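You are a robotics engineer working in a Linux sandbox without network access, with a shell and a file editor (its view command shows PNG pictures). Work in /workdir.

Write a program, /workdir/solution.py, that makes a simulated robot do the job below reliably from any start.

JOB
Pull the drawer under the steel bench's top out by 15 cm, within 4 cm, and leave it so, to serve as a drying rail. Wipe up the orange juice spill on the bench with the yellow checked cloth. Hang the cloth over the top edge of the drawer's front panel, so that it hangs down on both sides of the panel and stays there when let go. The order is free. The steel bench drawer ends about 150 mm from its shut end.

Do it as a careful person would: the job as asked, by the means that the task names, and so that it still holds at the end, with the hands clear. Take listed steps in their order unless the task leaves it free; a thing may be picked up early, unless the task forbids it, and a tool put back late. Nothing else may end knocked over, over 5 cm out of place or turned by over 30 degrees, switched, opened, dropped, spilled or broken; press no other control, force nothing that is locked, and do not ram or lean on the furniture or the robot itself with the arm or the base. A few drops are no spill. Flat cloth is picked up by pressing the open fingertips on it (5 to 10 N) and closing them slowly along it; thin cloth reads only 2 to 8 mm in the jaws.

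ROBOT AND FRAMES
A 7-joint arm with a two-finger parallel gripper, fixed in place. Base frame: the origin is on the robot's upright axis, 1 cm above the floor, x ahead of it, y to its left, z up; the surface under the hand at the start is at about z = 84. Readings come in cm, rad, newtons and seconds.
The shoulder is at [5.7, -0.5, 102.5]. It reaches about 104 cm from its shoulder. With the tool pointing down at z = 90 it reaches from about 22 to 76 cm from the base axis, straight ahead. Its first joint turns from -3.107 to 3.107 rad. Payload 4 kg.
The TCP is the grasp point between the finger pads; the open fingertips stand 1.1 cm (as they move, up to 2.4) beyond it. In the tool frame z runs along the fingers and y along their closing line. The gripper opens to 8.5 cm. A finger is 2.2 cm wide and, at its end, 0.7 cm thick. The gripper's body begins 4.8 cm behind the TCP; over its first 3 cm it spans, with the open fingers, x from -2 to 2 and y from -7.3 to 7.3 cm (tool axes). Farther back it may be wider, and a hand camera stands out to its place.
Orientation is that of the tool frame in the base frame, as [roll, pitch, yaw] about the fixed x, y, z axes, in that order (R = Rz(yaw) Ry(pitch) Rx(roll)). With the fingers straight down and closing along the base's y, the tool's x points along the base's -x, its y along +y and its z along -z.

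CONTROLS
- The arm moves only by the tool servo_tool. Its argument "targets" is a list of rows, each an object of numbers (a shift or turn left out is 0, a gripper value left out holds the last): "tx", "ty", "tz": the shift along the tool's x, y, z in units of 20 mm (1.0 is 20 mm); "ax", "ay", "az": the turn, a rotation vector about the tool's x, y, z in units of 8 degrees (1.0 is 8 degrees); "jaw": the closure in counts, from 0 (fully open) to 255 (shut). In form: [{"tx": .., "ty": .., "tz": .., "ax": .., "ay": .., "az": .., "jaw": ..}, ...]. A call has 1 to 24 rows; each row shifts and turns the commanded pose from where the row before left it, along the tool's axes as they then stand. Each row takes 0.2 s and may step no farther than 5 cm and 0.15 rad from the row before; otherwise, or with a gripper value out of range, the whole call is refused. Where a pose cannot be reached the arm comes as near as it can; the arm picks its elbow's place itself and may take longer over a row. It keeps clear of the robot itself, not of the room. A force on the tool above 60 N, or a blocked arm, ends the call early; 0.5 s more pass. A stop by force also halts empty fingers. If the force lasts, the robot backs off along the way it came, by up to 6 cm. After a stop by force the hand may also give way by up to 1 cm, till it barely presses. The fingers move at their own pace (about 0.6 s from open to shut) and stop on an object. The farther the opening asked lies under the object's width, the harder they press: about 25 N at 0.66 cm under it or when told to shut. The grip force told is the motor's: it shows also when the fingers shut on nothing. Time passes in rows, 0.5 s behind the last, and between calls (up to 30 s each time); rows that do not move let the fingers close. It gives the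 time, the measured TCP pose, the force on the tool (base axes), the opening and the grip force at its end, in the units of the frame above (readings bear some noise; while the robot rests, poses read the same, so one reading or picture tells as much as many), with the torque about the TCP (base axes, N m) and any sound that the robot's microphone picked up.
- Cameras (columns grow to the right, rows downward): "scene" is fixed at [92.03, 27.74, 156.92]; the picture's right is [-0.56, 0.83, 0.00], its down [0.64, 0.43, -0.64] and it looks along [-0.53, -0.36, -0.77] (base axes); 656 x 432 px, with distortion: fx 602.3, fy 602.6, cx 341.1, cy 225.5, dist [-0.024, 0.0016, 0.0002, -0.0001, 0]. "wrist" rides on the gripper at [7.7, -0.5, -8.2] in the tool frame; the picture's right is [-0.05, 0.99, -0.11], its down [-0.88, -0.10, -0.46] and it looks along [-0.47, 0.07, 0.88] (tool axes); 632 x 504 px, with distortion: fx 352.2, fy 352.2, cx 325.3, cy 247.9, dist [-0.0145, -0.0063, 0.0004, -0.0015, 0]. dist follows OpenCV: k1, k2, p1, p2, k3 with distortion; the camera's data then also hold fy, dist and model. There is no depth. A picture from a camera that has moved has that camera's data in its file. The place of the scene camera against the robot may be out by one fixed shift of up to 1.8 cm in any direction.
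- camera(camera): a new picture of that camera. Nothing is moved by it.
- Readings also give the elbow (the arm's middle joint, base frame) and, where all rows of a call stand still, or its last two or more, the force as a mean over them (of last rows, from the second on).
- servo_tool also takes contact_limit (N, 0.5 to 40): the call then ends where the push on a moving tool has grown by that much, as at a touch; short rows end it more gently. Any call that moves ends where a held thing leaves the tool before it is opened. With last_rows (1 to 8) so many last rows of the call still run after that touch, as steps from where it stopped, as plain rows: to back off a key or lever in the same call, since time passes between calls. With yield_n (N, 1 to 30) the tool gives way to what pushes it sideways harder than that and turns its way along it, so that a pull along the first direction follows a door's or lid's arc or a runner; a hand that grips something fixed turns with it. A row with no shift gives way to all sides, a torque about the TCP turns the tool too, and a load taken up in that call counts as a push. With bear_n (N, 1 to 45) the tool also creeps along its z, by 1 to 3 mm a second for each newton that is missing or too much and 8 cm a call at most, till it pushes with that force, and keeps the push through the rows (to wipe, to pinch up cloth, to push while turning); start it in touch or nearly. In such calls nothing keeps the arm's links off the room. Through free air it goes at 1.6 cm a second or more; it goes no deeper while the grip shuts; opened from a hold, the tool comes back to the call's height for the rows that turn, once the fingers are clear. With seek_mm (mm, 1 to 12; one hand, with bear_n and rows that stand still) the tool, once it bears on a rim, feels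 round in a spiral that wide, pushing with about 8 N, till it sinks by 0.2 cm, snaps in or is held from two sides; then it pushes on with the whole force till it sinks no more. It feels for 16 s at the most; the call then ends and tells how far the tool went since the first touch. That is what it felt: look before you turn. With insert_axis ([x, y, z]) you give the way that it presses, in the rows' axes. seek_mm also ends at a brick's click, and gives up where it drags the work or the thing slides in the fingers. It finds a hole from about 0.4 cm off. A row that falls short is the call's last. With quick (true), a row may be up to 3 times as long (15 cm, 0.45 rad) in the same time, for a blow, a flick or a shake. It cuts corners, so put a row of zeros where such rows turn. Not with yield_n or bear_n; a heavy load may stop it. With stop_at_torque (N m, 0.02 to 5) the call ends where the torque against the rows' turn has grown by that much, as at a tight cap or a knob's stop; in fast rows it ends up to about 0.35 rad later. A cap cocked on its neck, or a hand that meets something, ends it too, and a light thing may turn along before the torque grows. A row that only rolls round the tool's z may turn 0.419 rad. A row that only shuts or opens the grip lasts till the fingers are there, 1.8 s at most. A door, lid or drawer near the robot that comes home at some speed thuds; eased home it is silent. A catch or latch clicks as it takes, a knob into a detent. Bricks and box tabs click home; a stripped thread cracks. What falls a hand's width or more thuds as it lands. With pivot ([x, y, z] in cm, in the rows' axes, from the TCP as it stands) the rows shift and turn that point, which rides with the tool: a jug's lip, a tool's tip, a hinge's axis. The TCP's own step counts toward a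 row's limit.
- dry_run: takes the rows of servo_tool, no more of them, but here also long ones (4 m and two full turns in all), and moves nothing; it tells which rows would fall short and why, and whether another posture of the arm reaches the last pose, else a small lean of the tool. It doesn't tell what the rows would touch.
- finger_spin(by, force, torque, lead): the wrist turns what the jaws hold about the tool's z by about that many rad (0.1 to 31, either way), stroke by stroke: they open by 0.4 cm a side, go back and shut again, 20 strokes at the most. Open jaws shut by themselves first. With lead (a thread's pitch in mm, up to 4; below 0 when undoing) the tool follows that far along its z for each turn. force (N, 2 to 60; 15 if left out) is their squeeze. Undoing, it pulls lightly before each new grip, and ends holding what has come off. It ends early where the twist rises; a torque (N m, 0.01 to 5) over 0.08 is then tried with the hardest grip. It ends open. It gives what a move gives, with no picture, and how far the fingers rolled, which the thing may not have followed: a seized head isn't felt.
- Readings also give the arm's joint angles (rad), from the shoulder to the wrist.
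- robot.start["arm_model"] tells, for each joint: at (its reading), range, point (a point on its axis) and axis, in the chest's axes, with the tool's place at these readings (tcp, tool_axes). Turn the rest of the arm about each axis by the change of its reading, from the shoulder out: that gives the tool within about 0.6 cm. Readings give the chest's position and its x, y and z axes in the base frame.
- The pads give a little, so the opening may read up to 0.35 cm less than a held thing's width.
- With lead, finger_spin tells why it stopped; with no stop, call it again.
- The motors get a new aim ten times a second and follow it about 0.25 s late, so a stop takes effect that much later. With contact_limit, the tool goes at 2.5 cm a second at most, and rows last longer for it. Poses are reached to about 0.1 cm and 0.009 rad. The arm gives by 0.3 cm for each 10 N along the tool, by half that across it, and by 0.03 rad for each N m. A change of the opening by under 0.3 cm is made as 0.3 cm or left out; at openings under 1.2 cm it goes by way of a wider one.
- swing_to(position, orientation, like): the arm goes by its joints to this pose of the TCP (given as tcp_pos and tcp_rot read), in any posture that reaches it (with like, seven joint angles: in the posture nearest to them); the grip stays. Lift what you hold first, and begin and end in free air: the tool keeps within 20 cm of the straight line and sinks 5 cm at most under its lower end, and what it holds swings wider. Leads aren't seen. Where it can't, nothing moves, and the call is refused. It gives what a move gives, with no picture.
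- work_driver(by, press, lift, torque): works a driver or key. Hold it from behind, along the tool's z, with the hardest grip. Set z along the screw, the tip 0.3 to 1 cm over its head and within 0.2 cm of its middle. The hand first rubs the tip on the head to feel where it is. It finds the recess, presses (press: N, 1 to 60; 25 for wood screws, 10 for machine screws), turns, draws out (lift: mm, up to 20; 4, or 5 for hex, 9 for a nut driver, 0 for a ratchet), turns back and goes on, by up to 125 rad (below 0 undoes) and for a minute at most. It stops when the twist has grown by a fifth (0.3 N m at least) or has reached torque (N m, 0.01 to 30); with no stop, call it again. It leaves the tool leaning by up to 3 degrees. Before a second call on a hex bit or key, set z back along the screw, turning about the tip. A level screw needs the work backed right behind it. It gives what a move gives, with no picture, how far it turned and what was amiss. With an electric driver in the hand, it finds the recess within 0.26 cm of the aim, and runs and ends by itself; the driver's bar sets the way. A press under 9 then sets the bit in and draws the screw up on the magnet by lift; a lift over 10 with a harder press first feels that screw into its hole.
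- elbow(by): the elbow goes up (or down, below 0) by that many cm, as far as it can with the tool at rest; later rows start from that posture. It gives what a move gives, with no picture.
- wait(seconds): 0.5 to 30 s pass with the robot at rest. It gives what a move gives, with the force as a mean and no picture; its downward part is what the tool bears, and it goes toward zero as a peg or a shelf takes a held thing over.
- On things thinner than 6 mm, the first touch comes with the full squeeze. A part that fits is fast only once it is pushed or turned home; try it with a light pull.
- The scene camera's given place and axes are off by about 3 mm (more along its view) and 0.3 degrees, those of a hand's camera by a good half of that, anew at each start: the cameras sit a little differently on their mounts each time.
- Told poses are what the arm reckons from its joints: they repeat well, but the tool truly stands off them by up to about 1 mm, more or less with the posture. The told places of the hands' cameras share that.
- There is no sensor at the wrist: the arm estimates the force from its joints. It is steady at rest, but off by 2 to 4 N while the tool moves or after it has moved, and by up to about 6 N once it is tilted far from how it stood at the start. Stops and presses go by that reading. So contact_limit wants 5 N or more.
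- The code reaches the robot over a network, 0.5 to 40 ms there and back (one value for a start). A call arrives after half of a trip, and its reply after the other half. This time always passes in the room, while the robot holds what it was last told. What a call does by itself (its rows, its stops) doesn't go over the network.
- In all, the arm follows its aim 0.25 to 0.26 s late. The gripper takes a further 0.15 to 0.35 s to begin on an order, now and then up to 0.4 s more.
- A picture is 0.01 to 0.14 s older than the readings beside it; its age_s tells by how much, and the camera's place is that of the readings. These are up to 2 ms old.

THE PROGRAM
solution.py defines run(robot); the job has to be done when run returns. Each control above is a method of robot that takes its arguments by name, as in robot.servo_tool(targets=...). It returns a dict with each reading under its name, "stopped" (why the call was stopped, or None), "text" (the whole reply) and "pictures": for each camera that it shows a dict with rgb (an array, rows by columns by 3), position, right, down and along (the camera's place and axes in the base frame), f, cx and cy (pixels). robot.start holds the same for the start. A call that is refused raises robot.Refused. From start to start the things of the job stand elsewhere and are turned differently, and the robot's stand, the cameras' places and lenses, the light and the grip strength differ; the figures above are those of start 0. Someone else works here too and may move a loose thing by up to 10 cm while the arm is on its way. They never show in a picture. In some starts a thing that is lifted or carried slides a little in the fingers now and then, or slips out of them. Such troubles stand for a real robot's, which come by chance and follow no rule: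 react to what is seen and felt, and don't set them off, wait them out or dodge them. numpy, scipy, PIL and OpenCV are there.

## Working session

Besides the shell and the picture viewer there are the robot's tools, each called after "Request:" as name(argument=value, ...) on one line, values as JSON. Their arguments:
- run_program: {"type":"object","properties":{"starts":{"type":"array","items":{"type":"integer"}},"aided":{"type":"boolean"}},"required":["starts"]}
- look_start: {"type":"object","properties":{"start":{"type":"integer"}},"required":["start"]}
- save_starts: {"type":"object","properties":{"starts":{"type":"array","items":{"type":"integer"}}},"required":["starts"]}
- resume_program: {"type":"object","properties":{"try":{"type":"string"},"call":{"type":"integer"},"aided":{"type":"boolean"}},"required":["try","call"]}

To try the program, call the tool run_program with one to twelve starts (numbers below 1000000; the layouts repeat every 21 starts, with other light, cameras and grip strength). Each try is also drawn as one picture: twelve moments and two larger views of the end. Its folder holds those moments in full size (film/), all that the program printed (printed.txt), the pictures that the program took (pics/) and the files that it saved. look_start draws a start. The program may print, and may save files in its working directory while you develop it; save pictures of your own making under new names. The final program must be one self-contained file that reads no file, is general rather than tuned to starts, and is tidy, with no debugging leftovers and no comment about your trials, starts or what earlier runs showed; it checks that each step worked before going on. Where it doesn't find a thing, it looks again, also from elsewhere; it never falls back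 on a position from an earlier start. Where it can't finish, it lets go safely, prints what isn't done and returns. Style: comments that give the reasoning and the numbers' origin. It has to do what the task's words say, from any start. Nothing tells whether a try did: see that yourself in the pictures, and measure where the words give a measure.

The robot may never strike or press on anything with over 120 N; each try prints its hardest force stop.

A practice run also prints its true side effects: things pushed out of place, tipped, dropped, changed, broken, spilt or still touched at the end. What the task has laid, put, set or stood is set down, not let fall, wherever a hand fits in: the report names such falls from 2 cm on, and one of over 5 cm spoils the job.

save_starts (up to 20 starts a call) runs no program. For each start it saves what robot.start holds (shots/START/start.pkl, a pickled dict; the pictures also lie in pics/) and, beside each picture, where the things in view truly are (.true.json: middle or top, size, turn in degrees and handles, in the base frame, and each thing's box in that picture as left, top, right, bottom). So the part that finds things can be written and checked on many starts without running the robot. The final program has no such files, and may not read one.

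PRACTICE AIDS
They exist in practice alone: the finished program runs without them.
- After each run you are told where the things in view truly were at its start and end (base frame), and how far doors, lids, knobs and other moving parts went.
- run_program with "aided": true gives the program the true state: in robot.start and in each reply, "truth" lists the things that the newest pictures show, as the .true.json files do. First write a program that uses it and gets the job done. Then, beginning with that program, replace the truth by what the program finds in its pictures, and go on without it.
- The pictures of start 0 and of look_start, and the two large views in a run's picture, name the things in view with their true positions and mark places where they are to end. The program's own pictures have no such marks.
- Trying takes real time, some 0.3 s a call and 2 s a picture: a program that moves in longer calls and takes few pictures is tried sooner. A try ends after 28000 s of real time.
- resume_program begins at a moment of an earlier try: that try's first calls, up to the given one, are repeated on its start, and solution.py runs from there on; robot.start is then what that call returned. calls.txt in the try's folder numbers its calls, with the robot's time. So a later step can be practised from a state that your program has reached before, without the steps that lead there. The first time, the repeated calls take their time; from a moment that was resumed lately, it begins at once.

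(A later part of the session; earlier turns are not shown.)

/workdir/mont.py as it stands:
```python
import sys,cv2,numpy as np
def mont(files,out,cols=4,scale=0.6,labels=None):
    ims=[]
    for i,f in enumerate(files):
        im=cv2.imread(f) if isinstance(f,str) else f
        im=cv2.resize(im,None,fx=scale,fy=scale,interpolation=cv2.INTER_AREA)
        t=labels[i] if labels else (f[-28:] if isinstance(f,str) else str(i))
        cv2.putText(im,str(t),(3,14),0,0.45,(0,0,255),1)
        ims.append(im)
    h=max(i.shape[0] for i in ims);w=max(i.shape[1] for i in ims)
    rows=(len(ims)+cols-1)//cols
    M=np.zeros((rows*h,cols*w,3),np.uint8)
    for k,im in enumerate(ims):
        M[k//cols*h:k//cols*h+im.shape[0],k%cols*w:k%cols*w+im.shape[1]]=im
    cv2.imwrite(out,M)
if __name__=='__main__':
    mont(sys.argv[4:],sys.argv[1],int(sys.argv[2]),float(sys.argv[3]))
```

```bash
cd /workdir; python3 -c "
import pickle,json,numpy as np
np.set_printoptions(precision=1,suppress=True,linewidth=200)
for i in range(20):
    d=pickle.load(open(f'shots/{i}/start.pkl','rb'))
    t=json.load(open(f'shots/{i}/pics/000_scene.true.json'))['things']
    dr=t[0]; h=np.array(dr['handles'][0]); c=np.array(dr['centre']); a=(h-c)[:2]; a/=np.linalg.norm(a)
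    v=-a; u=np.array([v[1],-v[0]])
    B=lambda p: np.array([(np.array(p[:2])-h[:2])@u,(np.array(p[:2])-h[:2])@v,p[2]-h[2]])
    print(i,'ang %.1f'%np.degrees(np.arctan2(v[1],v[0])),'base',B([0,0,0]),'sh',B([6,0,102.5]),'cloth',B(t[1]['centre']),[B(p)[:2].round(1).tolist() for p in t[1]['corners']],[(x['name'][:10],B(x['centre'])[:2].round(1).tolist()) for x in t[2:] if 'cup' in x['name']], 'hd %.1f'%np.hypot(h[0]-6,h[1]))
"
python3 - <<'E'
import cv2,numpy as np
from mont import mont
ims=[]
for i,(x,y) in {7:(310,230),10:(310,230),13:(290,220),5:(300,200),3:(280,230),14:(290,220)}.items():
    im=cv2.imread(f'shots/{i}/pics/000_scene.png')[y:y+200,x:x+330]
    ims.append(cv2.resize(im,None,fx=2.8,fy=2.8,interpolation=cv2.INTER_CUBIC))
mont(ims,'m1.png',2,1)
E
```

```text
0 ang 51.5 base [-62.9 -28.3 -77.4] sh [-58.2 -24.6  25.1] cloth [-30.9  17.    6.9] [[-14.6, 32.6], [-46.9, 32.9], [-47.9, 0.6], [-15.5, 0.3]] [('used paper', [-1.9, 29.9])] hd 63.2
1 ang 1.0 base [-62.3 -31.9 -78.9] sh [-62.2 -25.9  23.6] cloth [-30.9  17.    6.9] [[-14.6, 32.7], [-46.8, 32.8], [-47.9, 0.6], [-15.5, 0.4]] [] hd 67.3
2 ang 50.5 base [-64.2 -32.6 -77.5] sh [-59.6 -28.8  25. ] cloth [-30.9  16.9   6.9] [[-14.6, 32.5], [-46.8, 32.7], [-47.8, 0.5], [-15.5, 0.3]] [] hd 66.2
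3 ang 48.5 base [-61.5 -34.  -78.5] sh [-57. -30.  24.] cloth [-31.   16.9   6.9] [[-14.8, 32.6], [-47.0, 32.6], [-47.9, 0.4], [-15.5, 0.3]] [] hd 64.4
4 ang 47.5 base [-69.6 -33.7 -79.1] sh [-65.2 -29.7  23.4] cloth [-30.9  16.8   6.9] [[-14.7, 32.5], [-46.9, 32.6], [-47.8, 0.5], [-15.5, 0.3]] [] hd 71.6
5 ang 83.0 base [-67.1 -35.  -77.9] sh [-61.2 -34.3  24.6] cloth [-31.   16.9   6.9] [[-14.8, 32.5], [-46.9, 32.5], [-47.8, 0.4], [-15.5, 0.2]] [] hd 70.1
6 ang 39.4 base [-67.8 -33.6 -77.6] sh [-64.  -29.   24.9] cloth [-30.9  16.9   6.9] [[-14.7, 32.5], [-46.9, 32.7], [-47.8, 0.4], [-15.4, 0.3]] [] hd 70.3
7 ang 40.4 base [-65.2 -30.  -79.3] sh [-61.3 -25.4  23.2] cloth [-30.9  17.    6.9] [[-14.7, 32.6], [-46.8, 32.5], [-47.9, 0.6], [-15.5, 0.3]] [] hd 66.4
8 ang 46.8 base [-69.2 -35.4 -79.1] sh [-64.8 -31.3  23.4] cloth [-31.   17.    6.9] [[-14.7, 32.6], [-46.8, 32.6], [-47.9, 0.5], [-15.6, 0.3]] [] hd 72.0
9 ang -0.0 base [-49.9 -36.5 -79. ] sh [-49.9 -30.5  23.5] cloth [-30.9  16.9   6.9] [[-14.7, 32.5], [-46.9, 32.6], [-47.8, 0.4], [-15.5, 0.2]] [] hd 58.5
10 ang 1.7 base [-63.  -33.7 -77.8] sh [-62.8 -27.7  24.7] cloth [-30.9  16.9   6.9] [[-14.7, 32.6], [-46.9, 32.7], [-47.9, 0.6], [-15.6, 0.3]] [] hd 68.6
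11 ang 38.3 base [-61.4 -33.7 -77.5] sh [-57.7 -29.   25. ] cloth [-30.9  17.    6.9] [[-14.6, 32.6], [-46.8, 32.8], [-47.9, 0.6], [-15.6, 0.3]] [] hd 64.6
12 ang 49.7 base [-49.8 -26.9 -77.6] sh [-45.2 -23.1  24.9] cloth [-30.9  17.    6.9] [[-14.6, 32.6], [-46.8, 32.8], [-47.8, 0.6], [-15.5, 0.4]] [('used paper', [0.2, 31.1])] hd 50.7
13 ang 44.6 base [-67.  -33.5 -77.8] sh [-62.8 -29.2  24.7] cloth [-30.9  16.9   6.9] [[-14.7, 32.5], [-46.9, 32.6], [-47.8, 0.4], [-15.5, 0.3]] [] hd 69.2
14 ang 45.2 base [-66.3 -33.3 -78.2] sh [-62.  -29.1  24.3] cloth [-30.9  16.9   6.9] [[-14.7, 32.5], [-46.8, 32.6], [-47.8, 0.4], [-15.6, 0.2]] [('used paper', [-9.4, 27.0])] hd 68.5
15 ang 41.5 base [-66.1 -31.  -78.2] sh [-62.1 -26.5  24.3] cloth [-30.9  16.9   6.9] [[-14.7, 32.6], [-46.9, 32.7], [-47.9, 0.5], [-15.5, 0.3]] [] hd 67.5
16 ang 5.5 base [-63.1 -34.3 -77.9] sh [-62.5 -28.4  24.6] cloth [-30.9  16.9   6.9] [[-14.7, 32.6], [-46.8, 32.7], [-47.9, 0.6], [-15.5, 0.3]] [] hd 68.6
17 ang 91.0 base [-67.7 -20.2 -78.4] sh [-61.7 -20.3  24.1] cloth [-30.9  16.9   6.9] [[-14.6, 32.6], [-46.8, 32.8], [-47.9, 0.5], [-15.5, 0.3]] [('used paper', [-8.2, 31.1])] hd 64.9
18 ang 6.7 base [-63.  -33.5 -78.3] sh [-62.2 -27.5  24.2] cloth [-30.9  16.9   6.9] [[-14.7, 32.5], [-46.9, 32.6], [-47.9, 0.5], [-15.5, 0.3]] [('used paper', [-6.2, 25.8])] hd 68.1
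19 ang 86.0 base [-67.  -30.9 -79.2] sh [-61.  -30.5  23.3] cloth [-30.9  16.9   6.9] [[-14.7, 32.6], [-46.9, 32.7], [-47.8, 0.5], [-15.5, 0.2]] [] hd 68.2
```

View /workdir/m1.png

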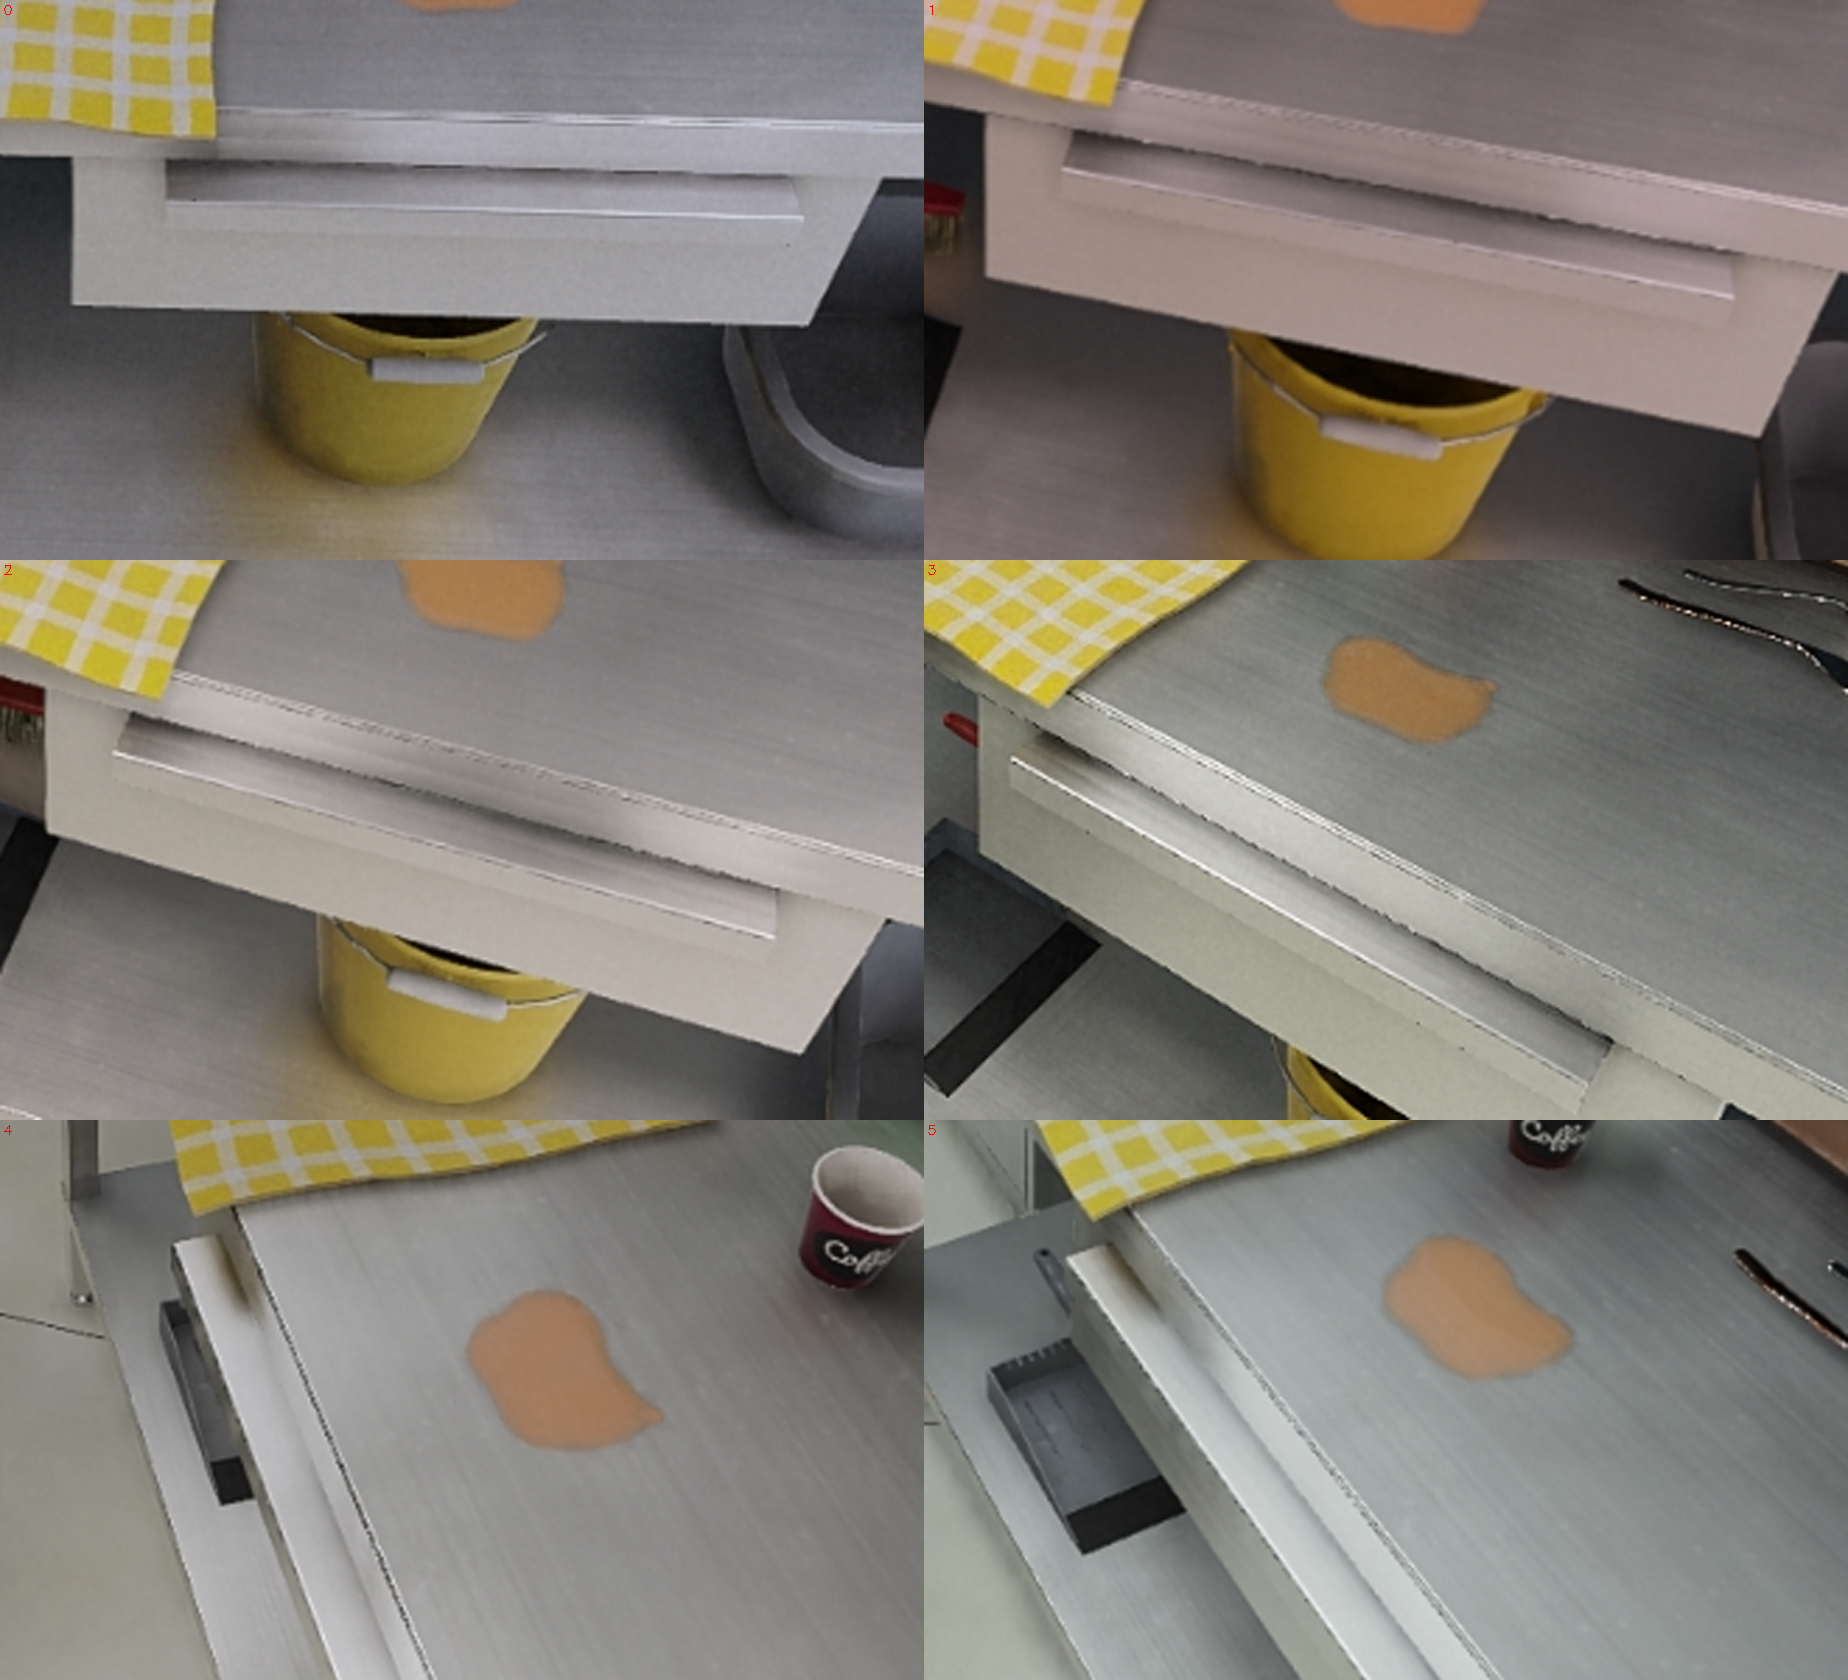

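```bash
mkdir -p /workdir/dev; cd /workdir; cat > dev/lib0.py <<'E'
import numpy as np, cv2, pickle
from scipy.spatial.transform import Rotation as Rot
np.set_printoptions(precision=2,suppress=True,linewidth=200)
Z=np.array([0,0,1.])
def unit(v):
    v=np.asarray(v,float); return v/np.linalg.norm(v)
def frame(z,x):
    z=unit(z); x=np.asarray(x,float); x=unit(x-z*(x@z)); return np.column_stack([x,np.cross(z,x),z])
class Arm:
    def __init__(s,robot):
        s.r=robot; s.last=robot.start; s.n=0
    @property
    def p(s): return np.array(s.last['tcp_pos'],float)
    @property
    def R(s): return Rot.from_euler('xyz',s.last['tcp_rot']).as_matrix()
    @property
    def F(s): return np.array(s.last['ft_force'],float)
    def rows(s,poses,step=4.,turn=0.14):
        p,R=s.p,s.R; out=[]
        for q,Q in poses:
            Q=R if Q is None else Q
            rv=Rot.from_matrix(R.T@Q).as_rotvec(); d=np.asarray(q)-p
            n=int(max(1,np.ceil(np.linalg.norm(d)/step),np.ceil(np.linalg.norm(rv)/turn)))
            for i in range(n):
                t=R.T@d/n/2; a=np.degrees(rv/n)/8
                out.append(dict(tx=t[0],ty=t[1],tz=t[2],ax=a[0],ay=a[1],az=a[2]))
                R=R@Rot.from_rotvec(rv/n).as_matrix()
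            p=np.asarray(q,float)
        return [{k:float(v) for k,v in r.items()} for r in out]
    def path(s,poses,step=4.,turn=0.14,jaw=None,**kw):
        rows=s.rows(poses,step,turn)
        if jaw is not None: rows[0]['jaw']=jaw
        for i in range(0,len(rows),24):
            s.last=s.r.servo_tool(targets=rows[i:i+24],**kw)
            if s.last['stopped']: print('STOP',s.last['stopped']); break
        return s.last
    def move(s,p,R=None,**kw):
        s.path([(p,R)],**kw)
        print('move err',s.p-p,'F',s.F,'w',s.last['width'],'q',s.last['joint angles'],'t',s.last['time_s'])
        return s.last
    def swing(s,p,R,like=None):
        kw={} if like is None else dict(like=[float(x) for x in like])
        s.last=s.r.swing_to(position=[float(x) for x in p],orientation=[float(x) for x in Rot.from_matrix(R).as_euler('xyz')],**kw)
        print('swing err',s.p-p,'q',s.last['joint angles'],s.last['stopped'])
    def jaw(s,j,n=1,**kw):
        s.last=s.r.servo_tool(targets=[dict(jaw=j)]*n,**kw); return s.last
    def pic(s,name='wrist'):
        o=s.r.camera(camera=name); s.o=o
        return o['pictures'][name]
class Bench:
    def __init__(s,truth):
        things=truth['things'] if isinstance(truth,dict) else truth
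        dr=[t for t in things if 'drawer' in t['name']][0]
        h=np.array(dr['handles'][0]); c=np.array(dr['centre'])
        s.v=unit((c-h)*[1,1,0]); s.u=np.cross(s.v,Z); s.o=h+s.v*dr['now']; s.M=np.column_stack([s.u,s.v,Z])
    def P(s,u,v,z): return s.o+s.M@[u,v,z]
    def D(s,u,v,z): return s.M@[u,v,z]
    def B(s,p): return s.M.T@(np.asarray(p)-s.o)
E
cat > dev/e1.py <<'E'
def run(robot):
    a=Arm(robot); print(robot.start['truth']); b=Bench(robot.start['truth'])
    pickle.dump(b.__dict__,open('bench.pkl','wb'))
    a.move(b.P(-20,5,40),frame(-Z,-b.v)); print(a.last['text'],list(a.last.keys()),list(a.last.get('pictures',{}).keys())); a.pic()
    a.move(b.P(-3,0,25),frame(-Z,-b.v)); a.pic()
    a.move(b.P(-5,-15,15),frame(b.D(0,0.3,-1),-b.v)); a.pic()
    a.move(b.P(-10,-15,-2),frame(b.D(0,1,-1),-b.v)); a.pic()
    a.move(b.P(-28,-8,-2),frame(b.D(1,0.7,-1),b.D(-1,-0.7,0))); a.pic()
    a.move(b.P(-26,-7,-2),frame(b.D(1,0.7,-0.5),b.D(-1,-0.7,0))); a.pic(); a.pic('scene')
E
cat dev/lib0.py dev/e1.py > solution.py
```

```text
(no output)
```

Request:
run_program(starts=[7], aided=true)

```text
start 7: the program ran to its end; ended at 10 s after 13 calls; force stops 0; side effects: none; picture: runs/003_start7/film.png
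truly, at the start (base frame, cm): steel bench drawer middle [82.7, -15.2, 71.7], slid to 0.0 (shut 0.0, open 60.5); cleaning cloth middle [58.0, 4.4, 86.2], its own corners [[34.5, 6.6, 85.6], [55.3, -18.2, 85.7], [80.4, 2.1, 86.2], [59.5, 26.5, 87.4]], 100% lying open
truly, at the end (base frame, cm): steel bench drawer middle [82.7, -15.2, 71.7], slid to 0.0 (shut 0.0, open 60.5); cleaning cloth middle [58.0, 4.4, 86.2], its own corners [[34.5, 6.6, 85.6], [55.3, -18.2, 85.7], [80.4, 2.1, 86.2], [59.5, 26.5, 87.4]], 100% lying open; used paper cup middle [86.4, -7.2, 88.8], turned -63.0 degrees
truly, parts that move: steel bench drawer slides from 0 (shut) to 605 (open) mm: 0 at the start, 0 to 0 on the way, 0 at the end
[{'name': 'steel bench drawer', 'centre': [82.7, -15.2, 71.7], 'handles': [[65.1, -30.2, 79.3]], 'moves': 'slides', 'axis': [-0.76, -0.65, 0.0], 'now': 0.0, 'shut_open': [0.0, 60.5]}, {'name': 'cleaning cloth', 'centre': [58.0, 4.4, 86.2], 'corners': [[80.4, 2.1, 86.2], [59.5, 26.5, 87.4], [34.5, 6.6, 85.6], [55.3, -18.2, 85.7]], 'top_z': 87.4, 'own_corners': [[34.5, 6.6, 85.6], [55.3, -18.2, 85.7], [80.4, 2.1, 86.2], [59.5, 26.5, 87.4]], 'lies_open': 1.0}]
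move err [-6.33  8.01 -1.44] F [ 0.3 -2.1  0.5] w 8.51 q [-0.703, 0.749, -1.728, 1.031, 0.864, 2.053, 3.058] t 3.5
time_s: 3.5
tcp_pos: [49.6, -3.73, 117.86]
tcp_rot: [-3.141, 0.003, -2.648]
ft_force: [0.3, -2.1, 0.5]
ft_torque: [0.21, 0.01, -0.1]
width: 8.51
finger_force: 0.0
joint angles: [-0.703, 0.749, -1.728, 1.031, 0.864, 2.053, 3.058]
elbow: [26.72, -19.18, 133.7]
out of reach, approached as far as the arm can: row 7 (row 7: joint 6, 7 at its end (1 is at the shoulder); short by 2.5 cm and 0.052 rad)
joints allow a turn about the tool's z of: [6.283, 0.0]
chest position: [0.0, 0.0, 102.49]
chest axes: [[1.0, -0.0001, 0.0], [0.0001, 1.0, 0.0], [0.0, 0.0, 1.0]] ['stopped', 'text', 'time_s', 'tcp_pos', 'tcp_rot', 'ft_force', 'ft_torque', 'width', 'finger_force', 'joint angles', 'elbow', 'out of reach, approached as far as the arm can', "joints allow a turn about the tool's z of", 'chest position', 'chest axes', 'truth', 'pictures'] []
move err [-13.23  23.63  13.03] F [ 1.4 -1.2 -0.4] w 8.51 q [-0.712, 0.77, -1.747, 1.042, 0.888, 2.053, 3.058] t 4.3
move err [-0.49 24.74 17.64] F [-0.4 -1.1 -0.4] w 8.51 q [-0.897, 1.0, -2.035, 1.246, 1.098, 2.051, 3.058] t 5.5
move err [ 1.81 14.08 23.08] F [ 0.1  0.6 -0.3] w 8.51 q [-1.075, 1.475, -2.379, 1.628, 1.391, 2.049, 3.06] t 7.0
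move err [ 2.5  -1.31  7.42] F [-0.1 -1.1 -0.1] w 8.51 q [-1.407, 1.719, -1.984, 2.532, 1.95, 1.604, 2.169] t 8.8
move err [ 0.49 -0.48  7.46] F [ 0.  -1.2 -0.1] w 8.51 q [-1.407, 1.717, -1.984, 2.527, 1.946, 1.604, 2.173] t 9.6
```

View /workdir/runs/003_start7/film.png

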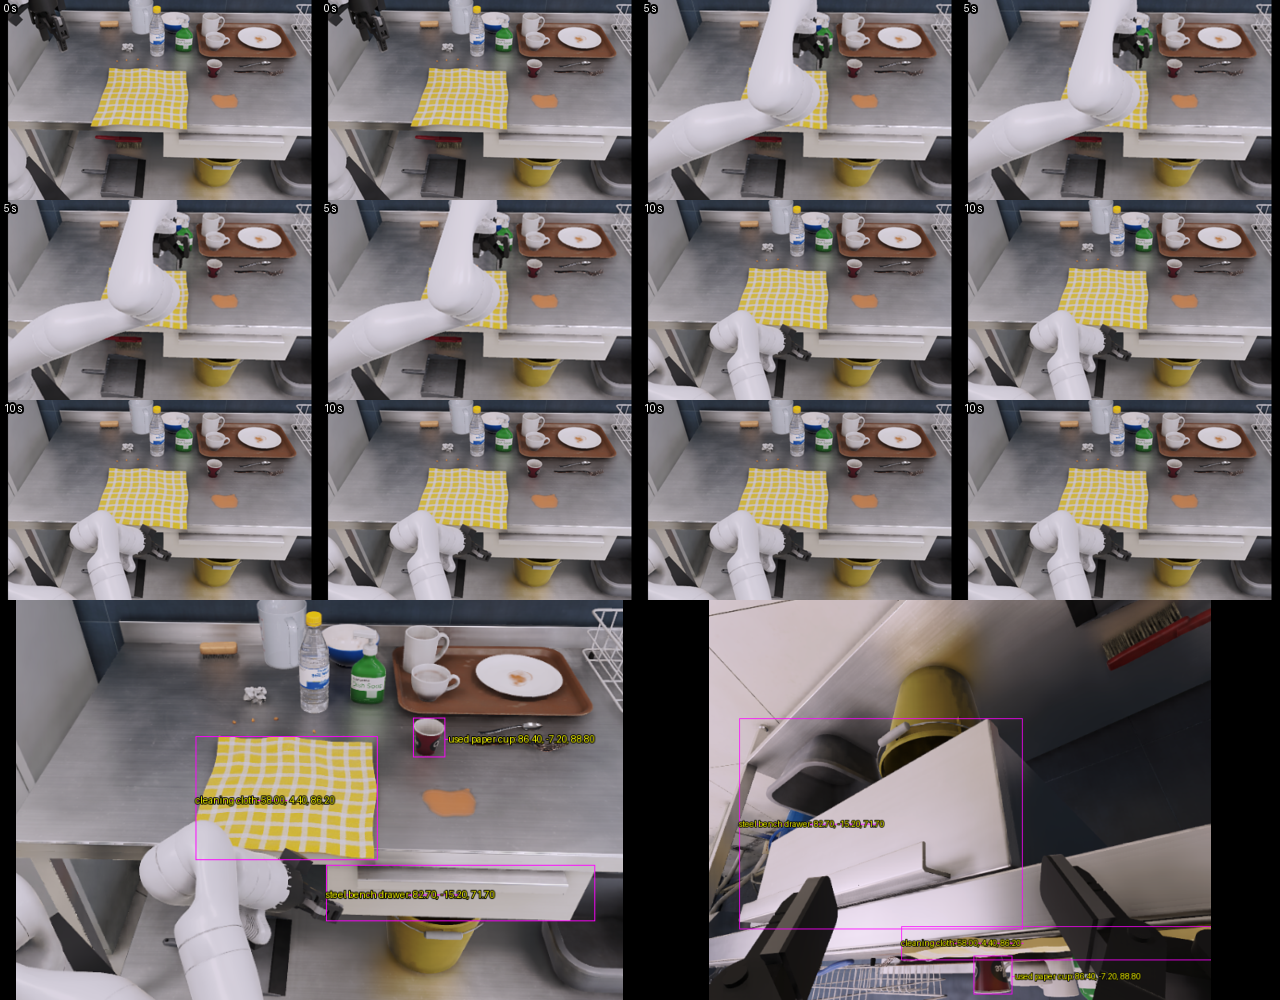

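```bash
cd /workdir; ls -R runs/003_start7; cat runs/003_start7/calls.txt | cut -c1-200
```

```text
runs/003_start7:
bench.pkl
calls.txt
film
film.png
pics
printed.txt
solution.py

runs/003_start7/film:
00_0s.png
01_0s.png
02_5s.png
03_5s.png
04_5s.png
05_5s.png
06_10s.png
07_10s.png
08_10s.png
09_10s.png
10_10s.png
11_10s.png

runs/003_start7/pics:
000_scene.json
000_scene.png
000_wrist.json
000_wrist.png
002_wrist.json
002_wrist.png
004_wrist.json
004_wrist.png
007_wrist.json
007_wrist.png
009_wrist.json
009_wrist.png
011_wrist.json
011_wrist.png
013_wrist.json
013_wrist.png
014_scene.json
014_scene.png
1 3.5 s servo_tool
2 3.5 s camera
3 4.3 s servo_tool
4 4.3 s camera
5 5.5 s servo_tool
6 5.5 s camera
7 7.0 s servo_tool
8 7.1 s camera
9 8.8 s servo_tool
10 8.9 s camera
11 9.6 s servo_tool
12 9.7 s camera
13 9.7 s camera
```

```bash
cd /workdir; python3 - <<'E'
import cv2,numpy as np
from mont import mont
ims=[cv2.imread(f'runs/003_start7/pics/{n:03d}_wrist.png') for n in (2,9,11,13)]
mont(ims,'m1.png',2,1.4)
E
```

```text
(no output)
```

View /workdir/m1.png

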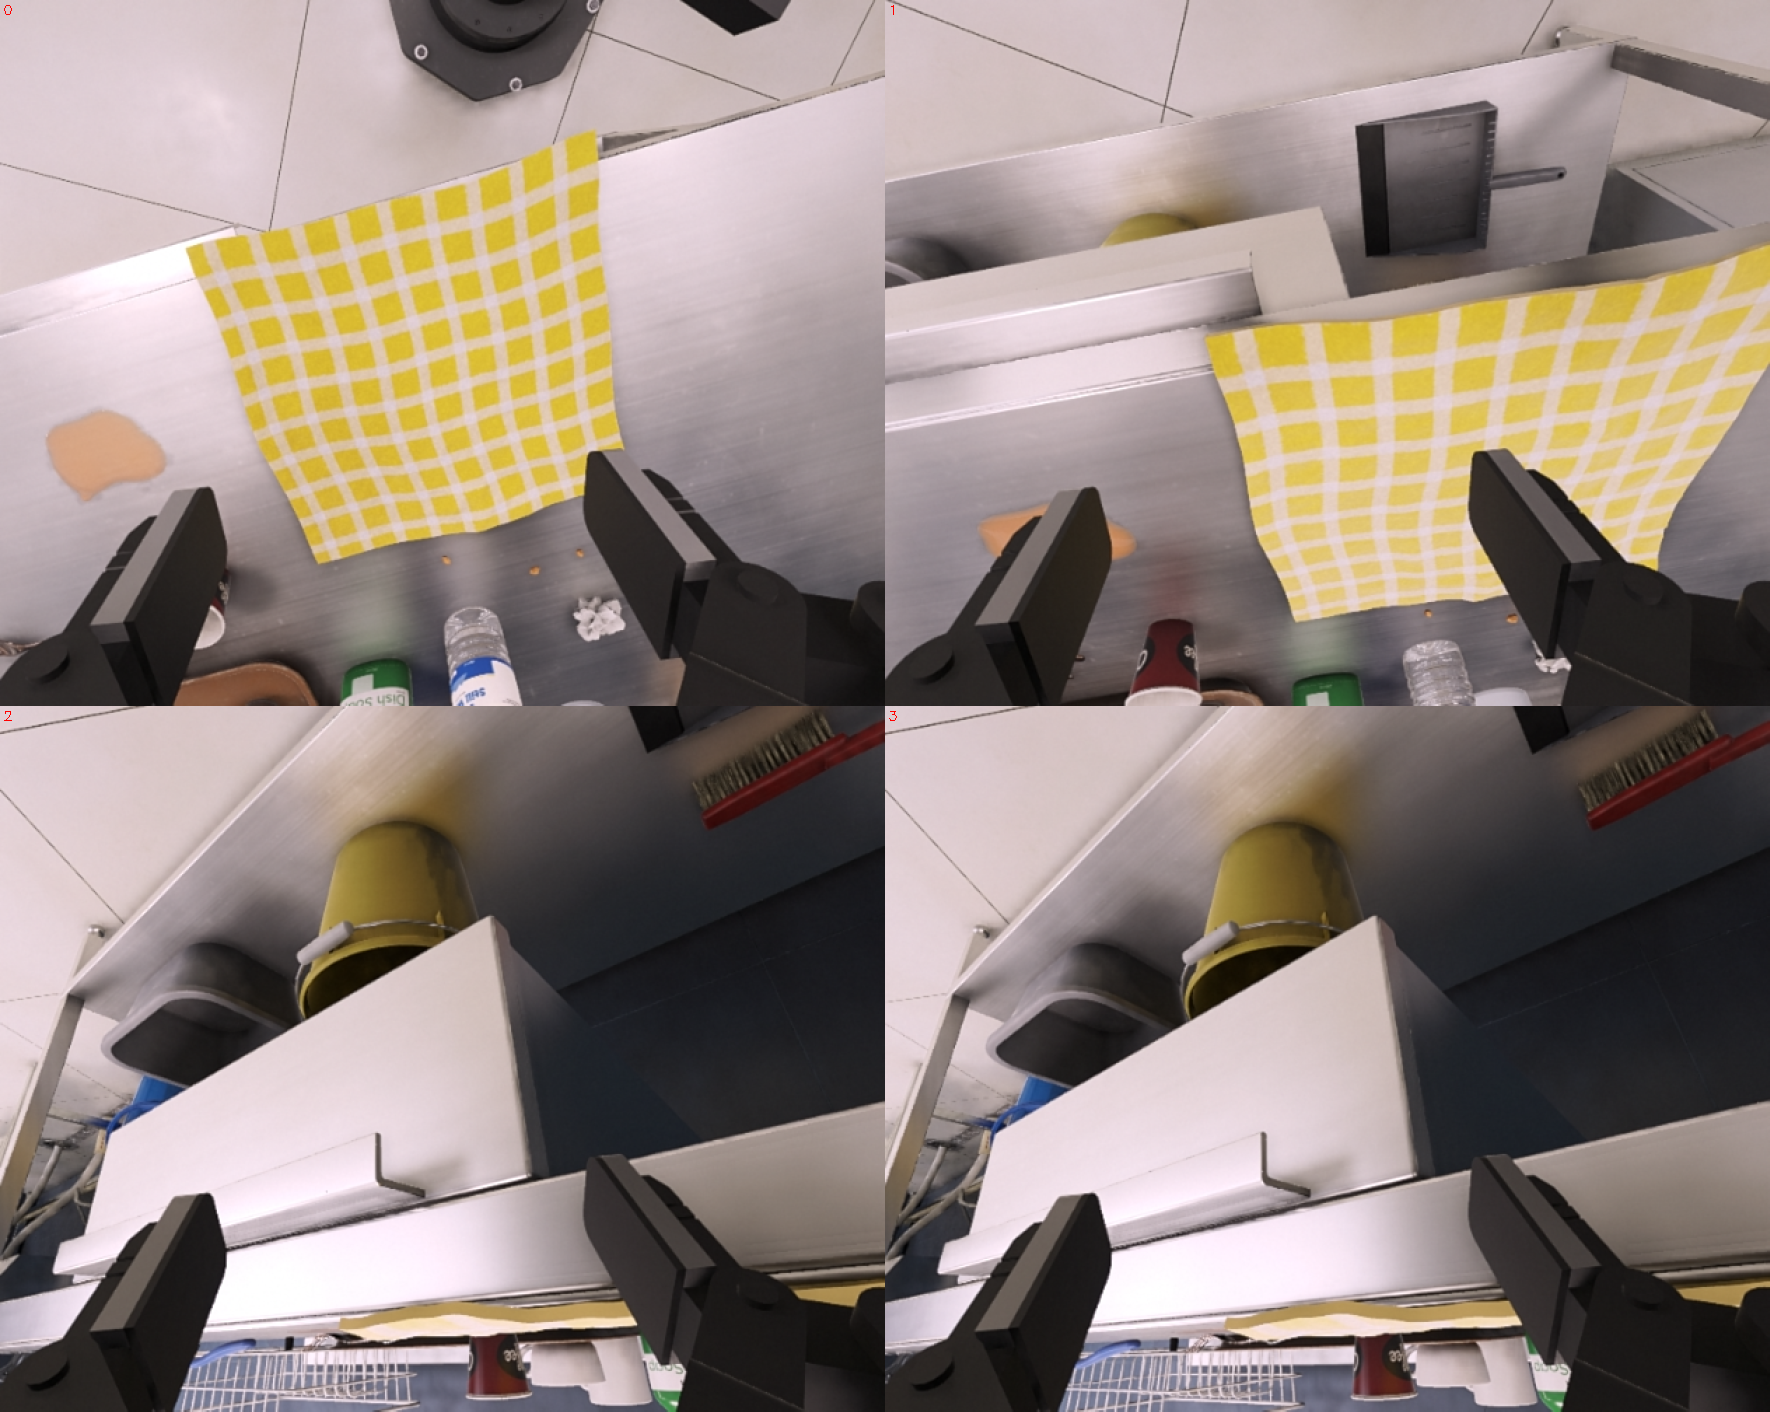

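```bash
cd /workdir; cat > dev/cam.py <<'E'
import json,numpy as np,cv2,pickle
class Cam:
    def __init__(s,d):
        s.rgb=d.get('rgb'); s.o=np.array(d['position'],float)
        s.M=np.array([d['right'],d['down'],d['along']],float)
        s.K=np.array([[d['f'],0,d['cx']],[0,d.get('fy',d['f']),d['cy']],[0,0,1.]]); s.dist=np.array(d.get('dist',[0]*5),float)
    def rays(s,px):
        n=cv2.undistortPoints(np.asarray(px,float).reshape(-1,1,2),s.K,s.dist).reshape(-1,2)
        return np.c_[n,np.ones(len(n))]@s.M
    def plane(s,px,z):
        r=s.rays(px); return s.o+r*((z-s.o[2])/r[:,2])[:,None]
    def proj(s,P):
        c=(np.asarray(P,float)-s.o)@s.M.T
        x=c[...,0]/c[...,2]; y=c[...,1]/c[...,2]; r=x*x+y*y; k1,k2,p1,p2,k3=s.dist
        g=1+r*(k1+r*(k2+r*k3))
        X=x*g+2*p1*x*y+p2*(r+2*x*x); Y=y*g+p1*(r+2*y*y)+2*p2*x*y
        out=np.stack([s.K[0,0]*X+s.K[0,2],s.K[1,1]*Y+s.K[1,2]],-1)
        out[(c[...,2]<=0)|(r>3)]=-1e4
        return out
def loadd(path):
    d=json.load(open(path+'.json')); d['rgb']=cv2.imread(path+'.png')[:,:,::-1].copy(); return d
def load(path): return Cam(loadd(path))
def tri(obs):
    A=np.zeros((3,3));b=np.zeros(3)
    for c,px in obs:
        r=c.rays([px])[0]; r/=np.linalg.norm(r); P=np.eye(3)-np.outer(r,r); A+=P; b+=P@c.o
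    X=np.linalg.solve(A,b)
    return X,[np.round(c.proj(X[None])[0]-px,1) for c,px in obs]
E
python3 - <<'E'
import sys; sys.path.insert(0,'dev')
from cam import *
np.set_printoptions(precision=2,suppress=True)
b=pickle.load(open('runs/003_start7/bench.pkl','rb')); B=lambda p:(p-b['o'])@b['M']
c2,c9,c11=[load(f'runs/003_start7/pics/{n:03d}_wrist') for n in (2,9,11)]
f=lambda x,y,ox=0,oy=0:np.array([(x-ox)/1.4,(y-oy)/1.4])
for name,obs in {'bend':[(c2,f(236,226)),(c9,f(1253,265,885)),(c11,f(380,1182,0,706))],'lipbottom':[(c9,f(1251,252,885)),(c11,f(377,1133,0,706))],'panel bottom':[(c9,f(1321,207,885)),(c11,f(492,916,0,706))]}.items():
    X,e=tri(obs); print(name,B(X),e)
def onu(c,px,u):
    o=B(c.o); r=c.rays([px])[0]@b['M']; return o+r*(u-o[0])/r[0]
print(B(c11.o))
for p in [(424,1195),(380,1182),(377,1133)]: print(onu(c11,f(*p,0,706),-18))
for p in [(530,1175),(492,916),(510,935),(549,1172)]: print(onu(c11,f(*p,0,706),-23))
print(B(c2.plane([f(0,335),f(190,283),f(610,155),f(880,80)],b['o'][2]+6.6)))
print(B(c2.plane([f(47,440),f(100,410),f(165,465),f(87,498)],b['o'][2]+6.6)))
print(B(c9.plane([f(890,430,885),f(1205,370,885)],b['o'][2]+6.6)))
# spill in all starts
for i in range(20):
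    c=load(f'shots/{i}/pics/000_scene'); t=json.load(open(f'shots/{i}/pics/000_scene.true.json'))['things']
    h=np.array(t[0]['handles'][0]); v=(np.array(t[0]['centre'])-h)*[1,1,0]; v/=np.linalg.norm(v); u=np.cross(v,[0,0,1])
    U,V=np.meshgrid(np.arange(-60,35,.2),np.arange(55,-10,-.2))
    P=h+U[...,None]*u+V[...,None]*v+[0,0,6.6]
    px=c.proj(P).astype(np.float32)
    cv2.imwrite(f'/tmp/o{i}.png',cv2.remap(c.rgb[:,:,::-1],px[...,0],px[...,1],cv2.INTER_LINEAR))
from mont import mont
mont([f'/tmp/o{i}.png' for i in range(20)],'m1.png',4,0.9)
E
```

```text
bend [-18.38  -0.04   1.29] [array([-0.7, -0.9]), array([0.6, 1.9]), array([ 0. , -1.3])]
lipbottom [-18.2    0.04  -0.85] [array([-0.4, -0.3]), array([0.6, 0.2])]
panel bottom [-23.63   3.38 -12.74] [array([0.2, 0.2]), array([-0.3, -0.1])]
[-32.62 -15.38   7.05]
[-18.     3.39   1.3 ]
[-18.     0.37   1.22]
[-18.     0.2   -0.96]
[-23.     4.54   1.2 ]
[-23.     4.74 -14.15]
[-23.     6.81 -14.12]
[-23.     6.58   0.68]
[[  1.2    2.57   6.6 ]
 [-14.82   2.94   6.6 ]
 [-49.07   2.67   6.6 ]
 [-70.21   2.97   6.6 ]]
[[ 2.82 12.26  6.6 ]
 [-2.84 10.97  6.6 ]
 [-5.51 17.73  6.6 ]
 [ 2.7  18.8   6.6 ]]
[[  2.03   2.52   6.6 ]
 [-15.13   2.38   6.6 ]]
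```

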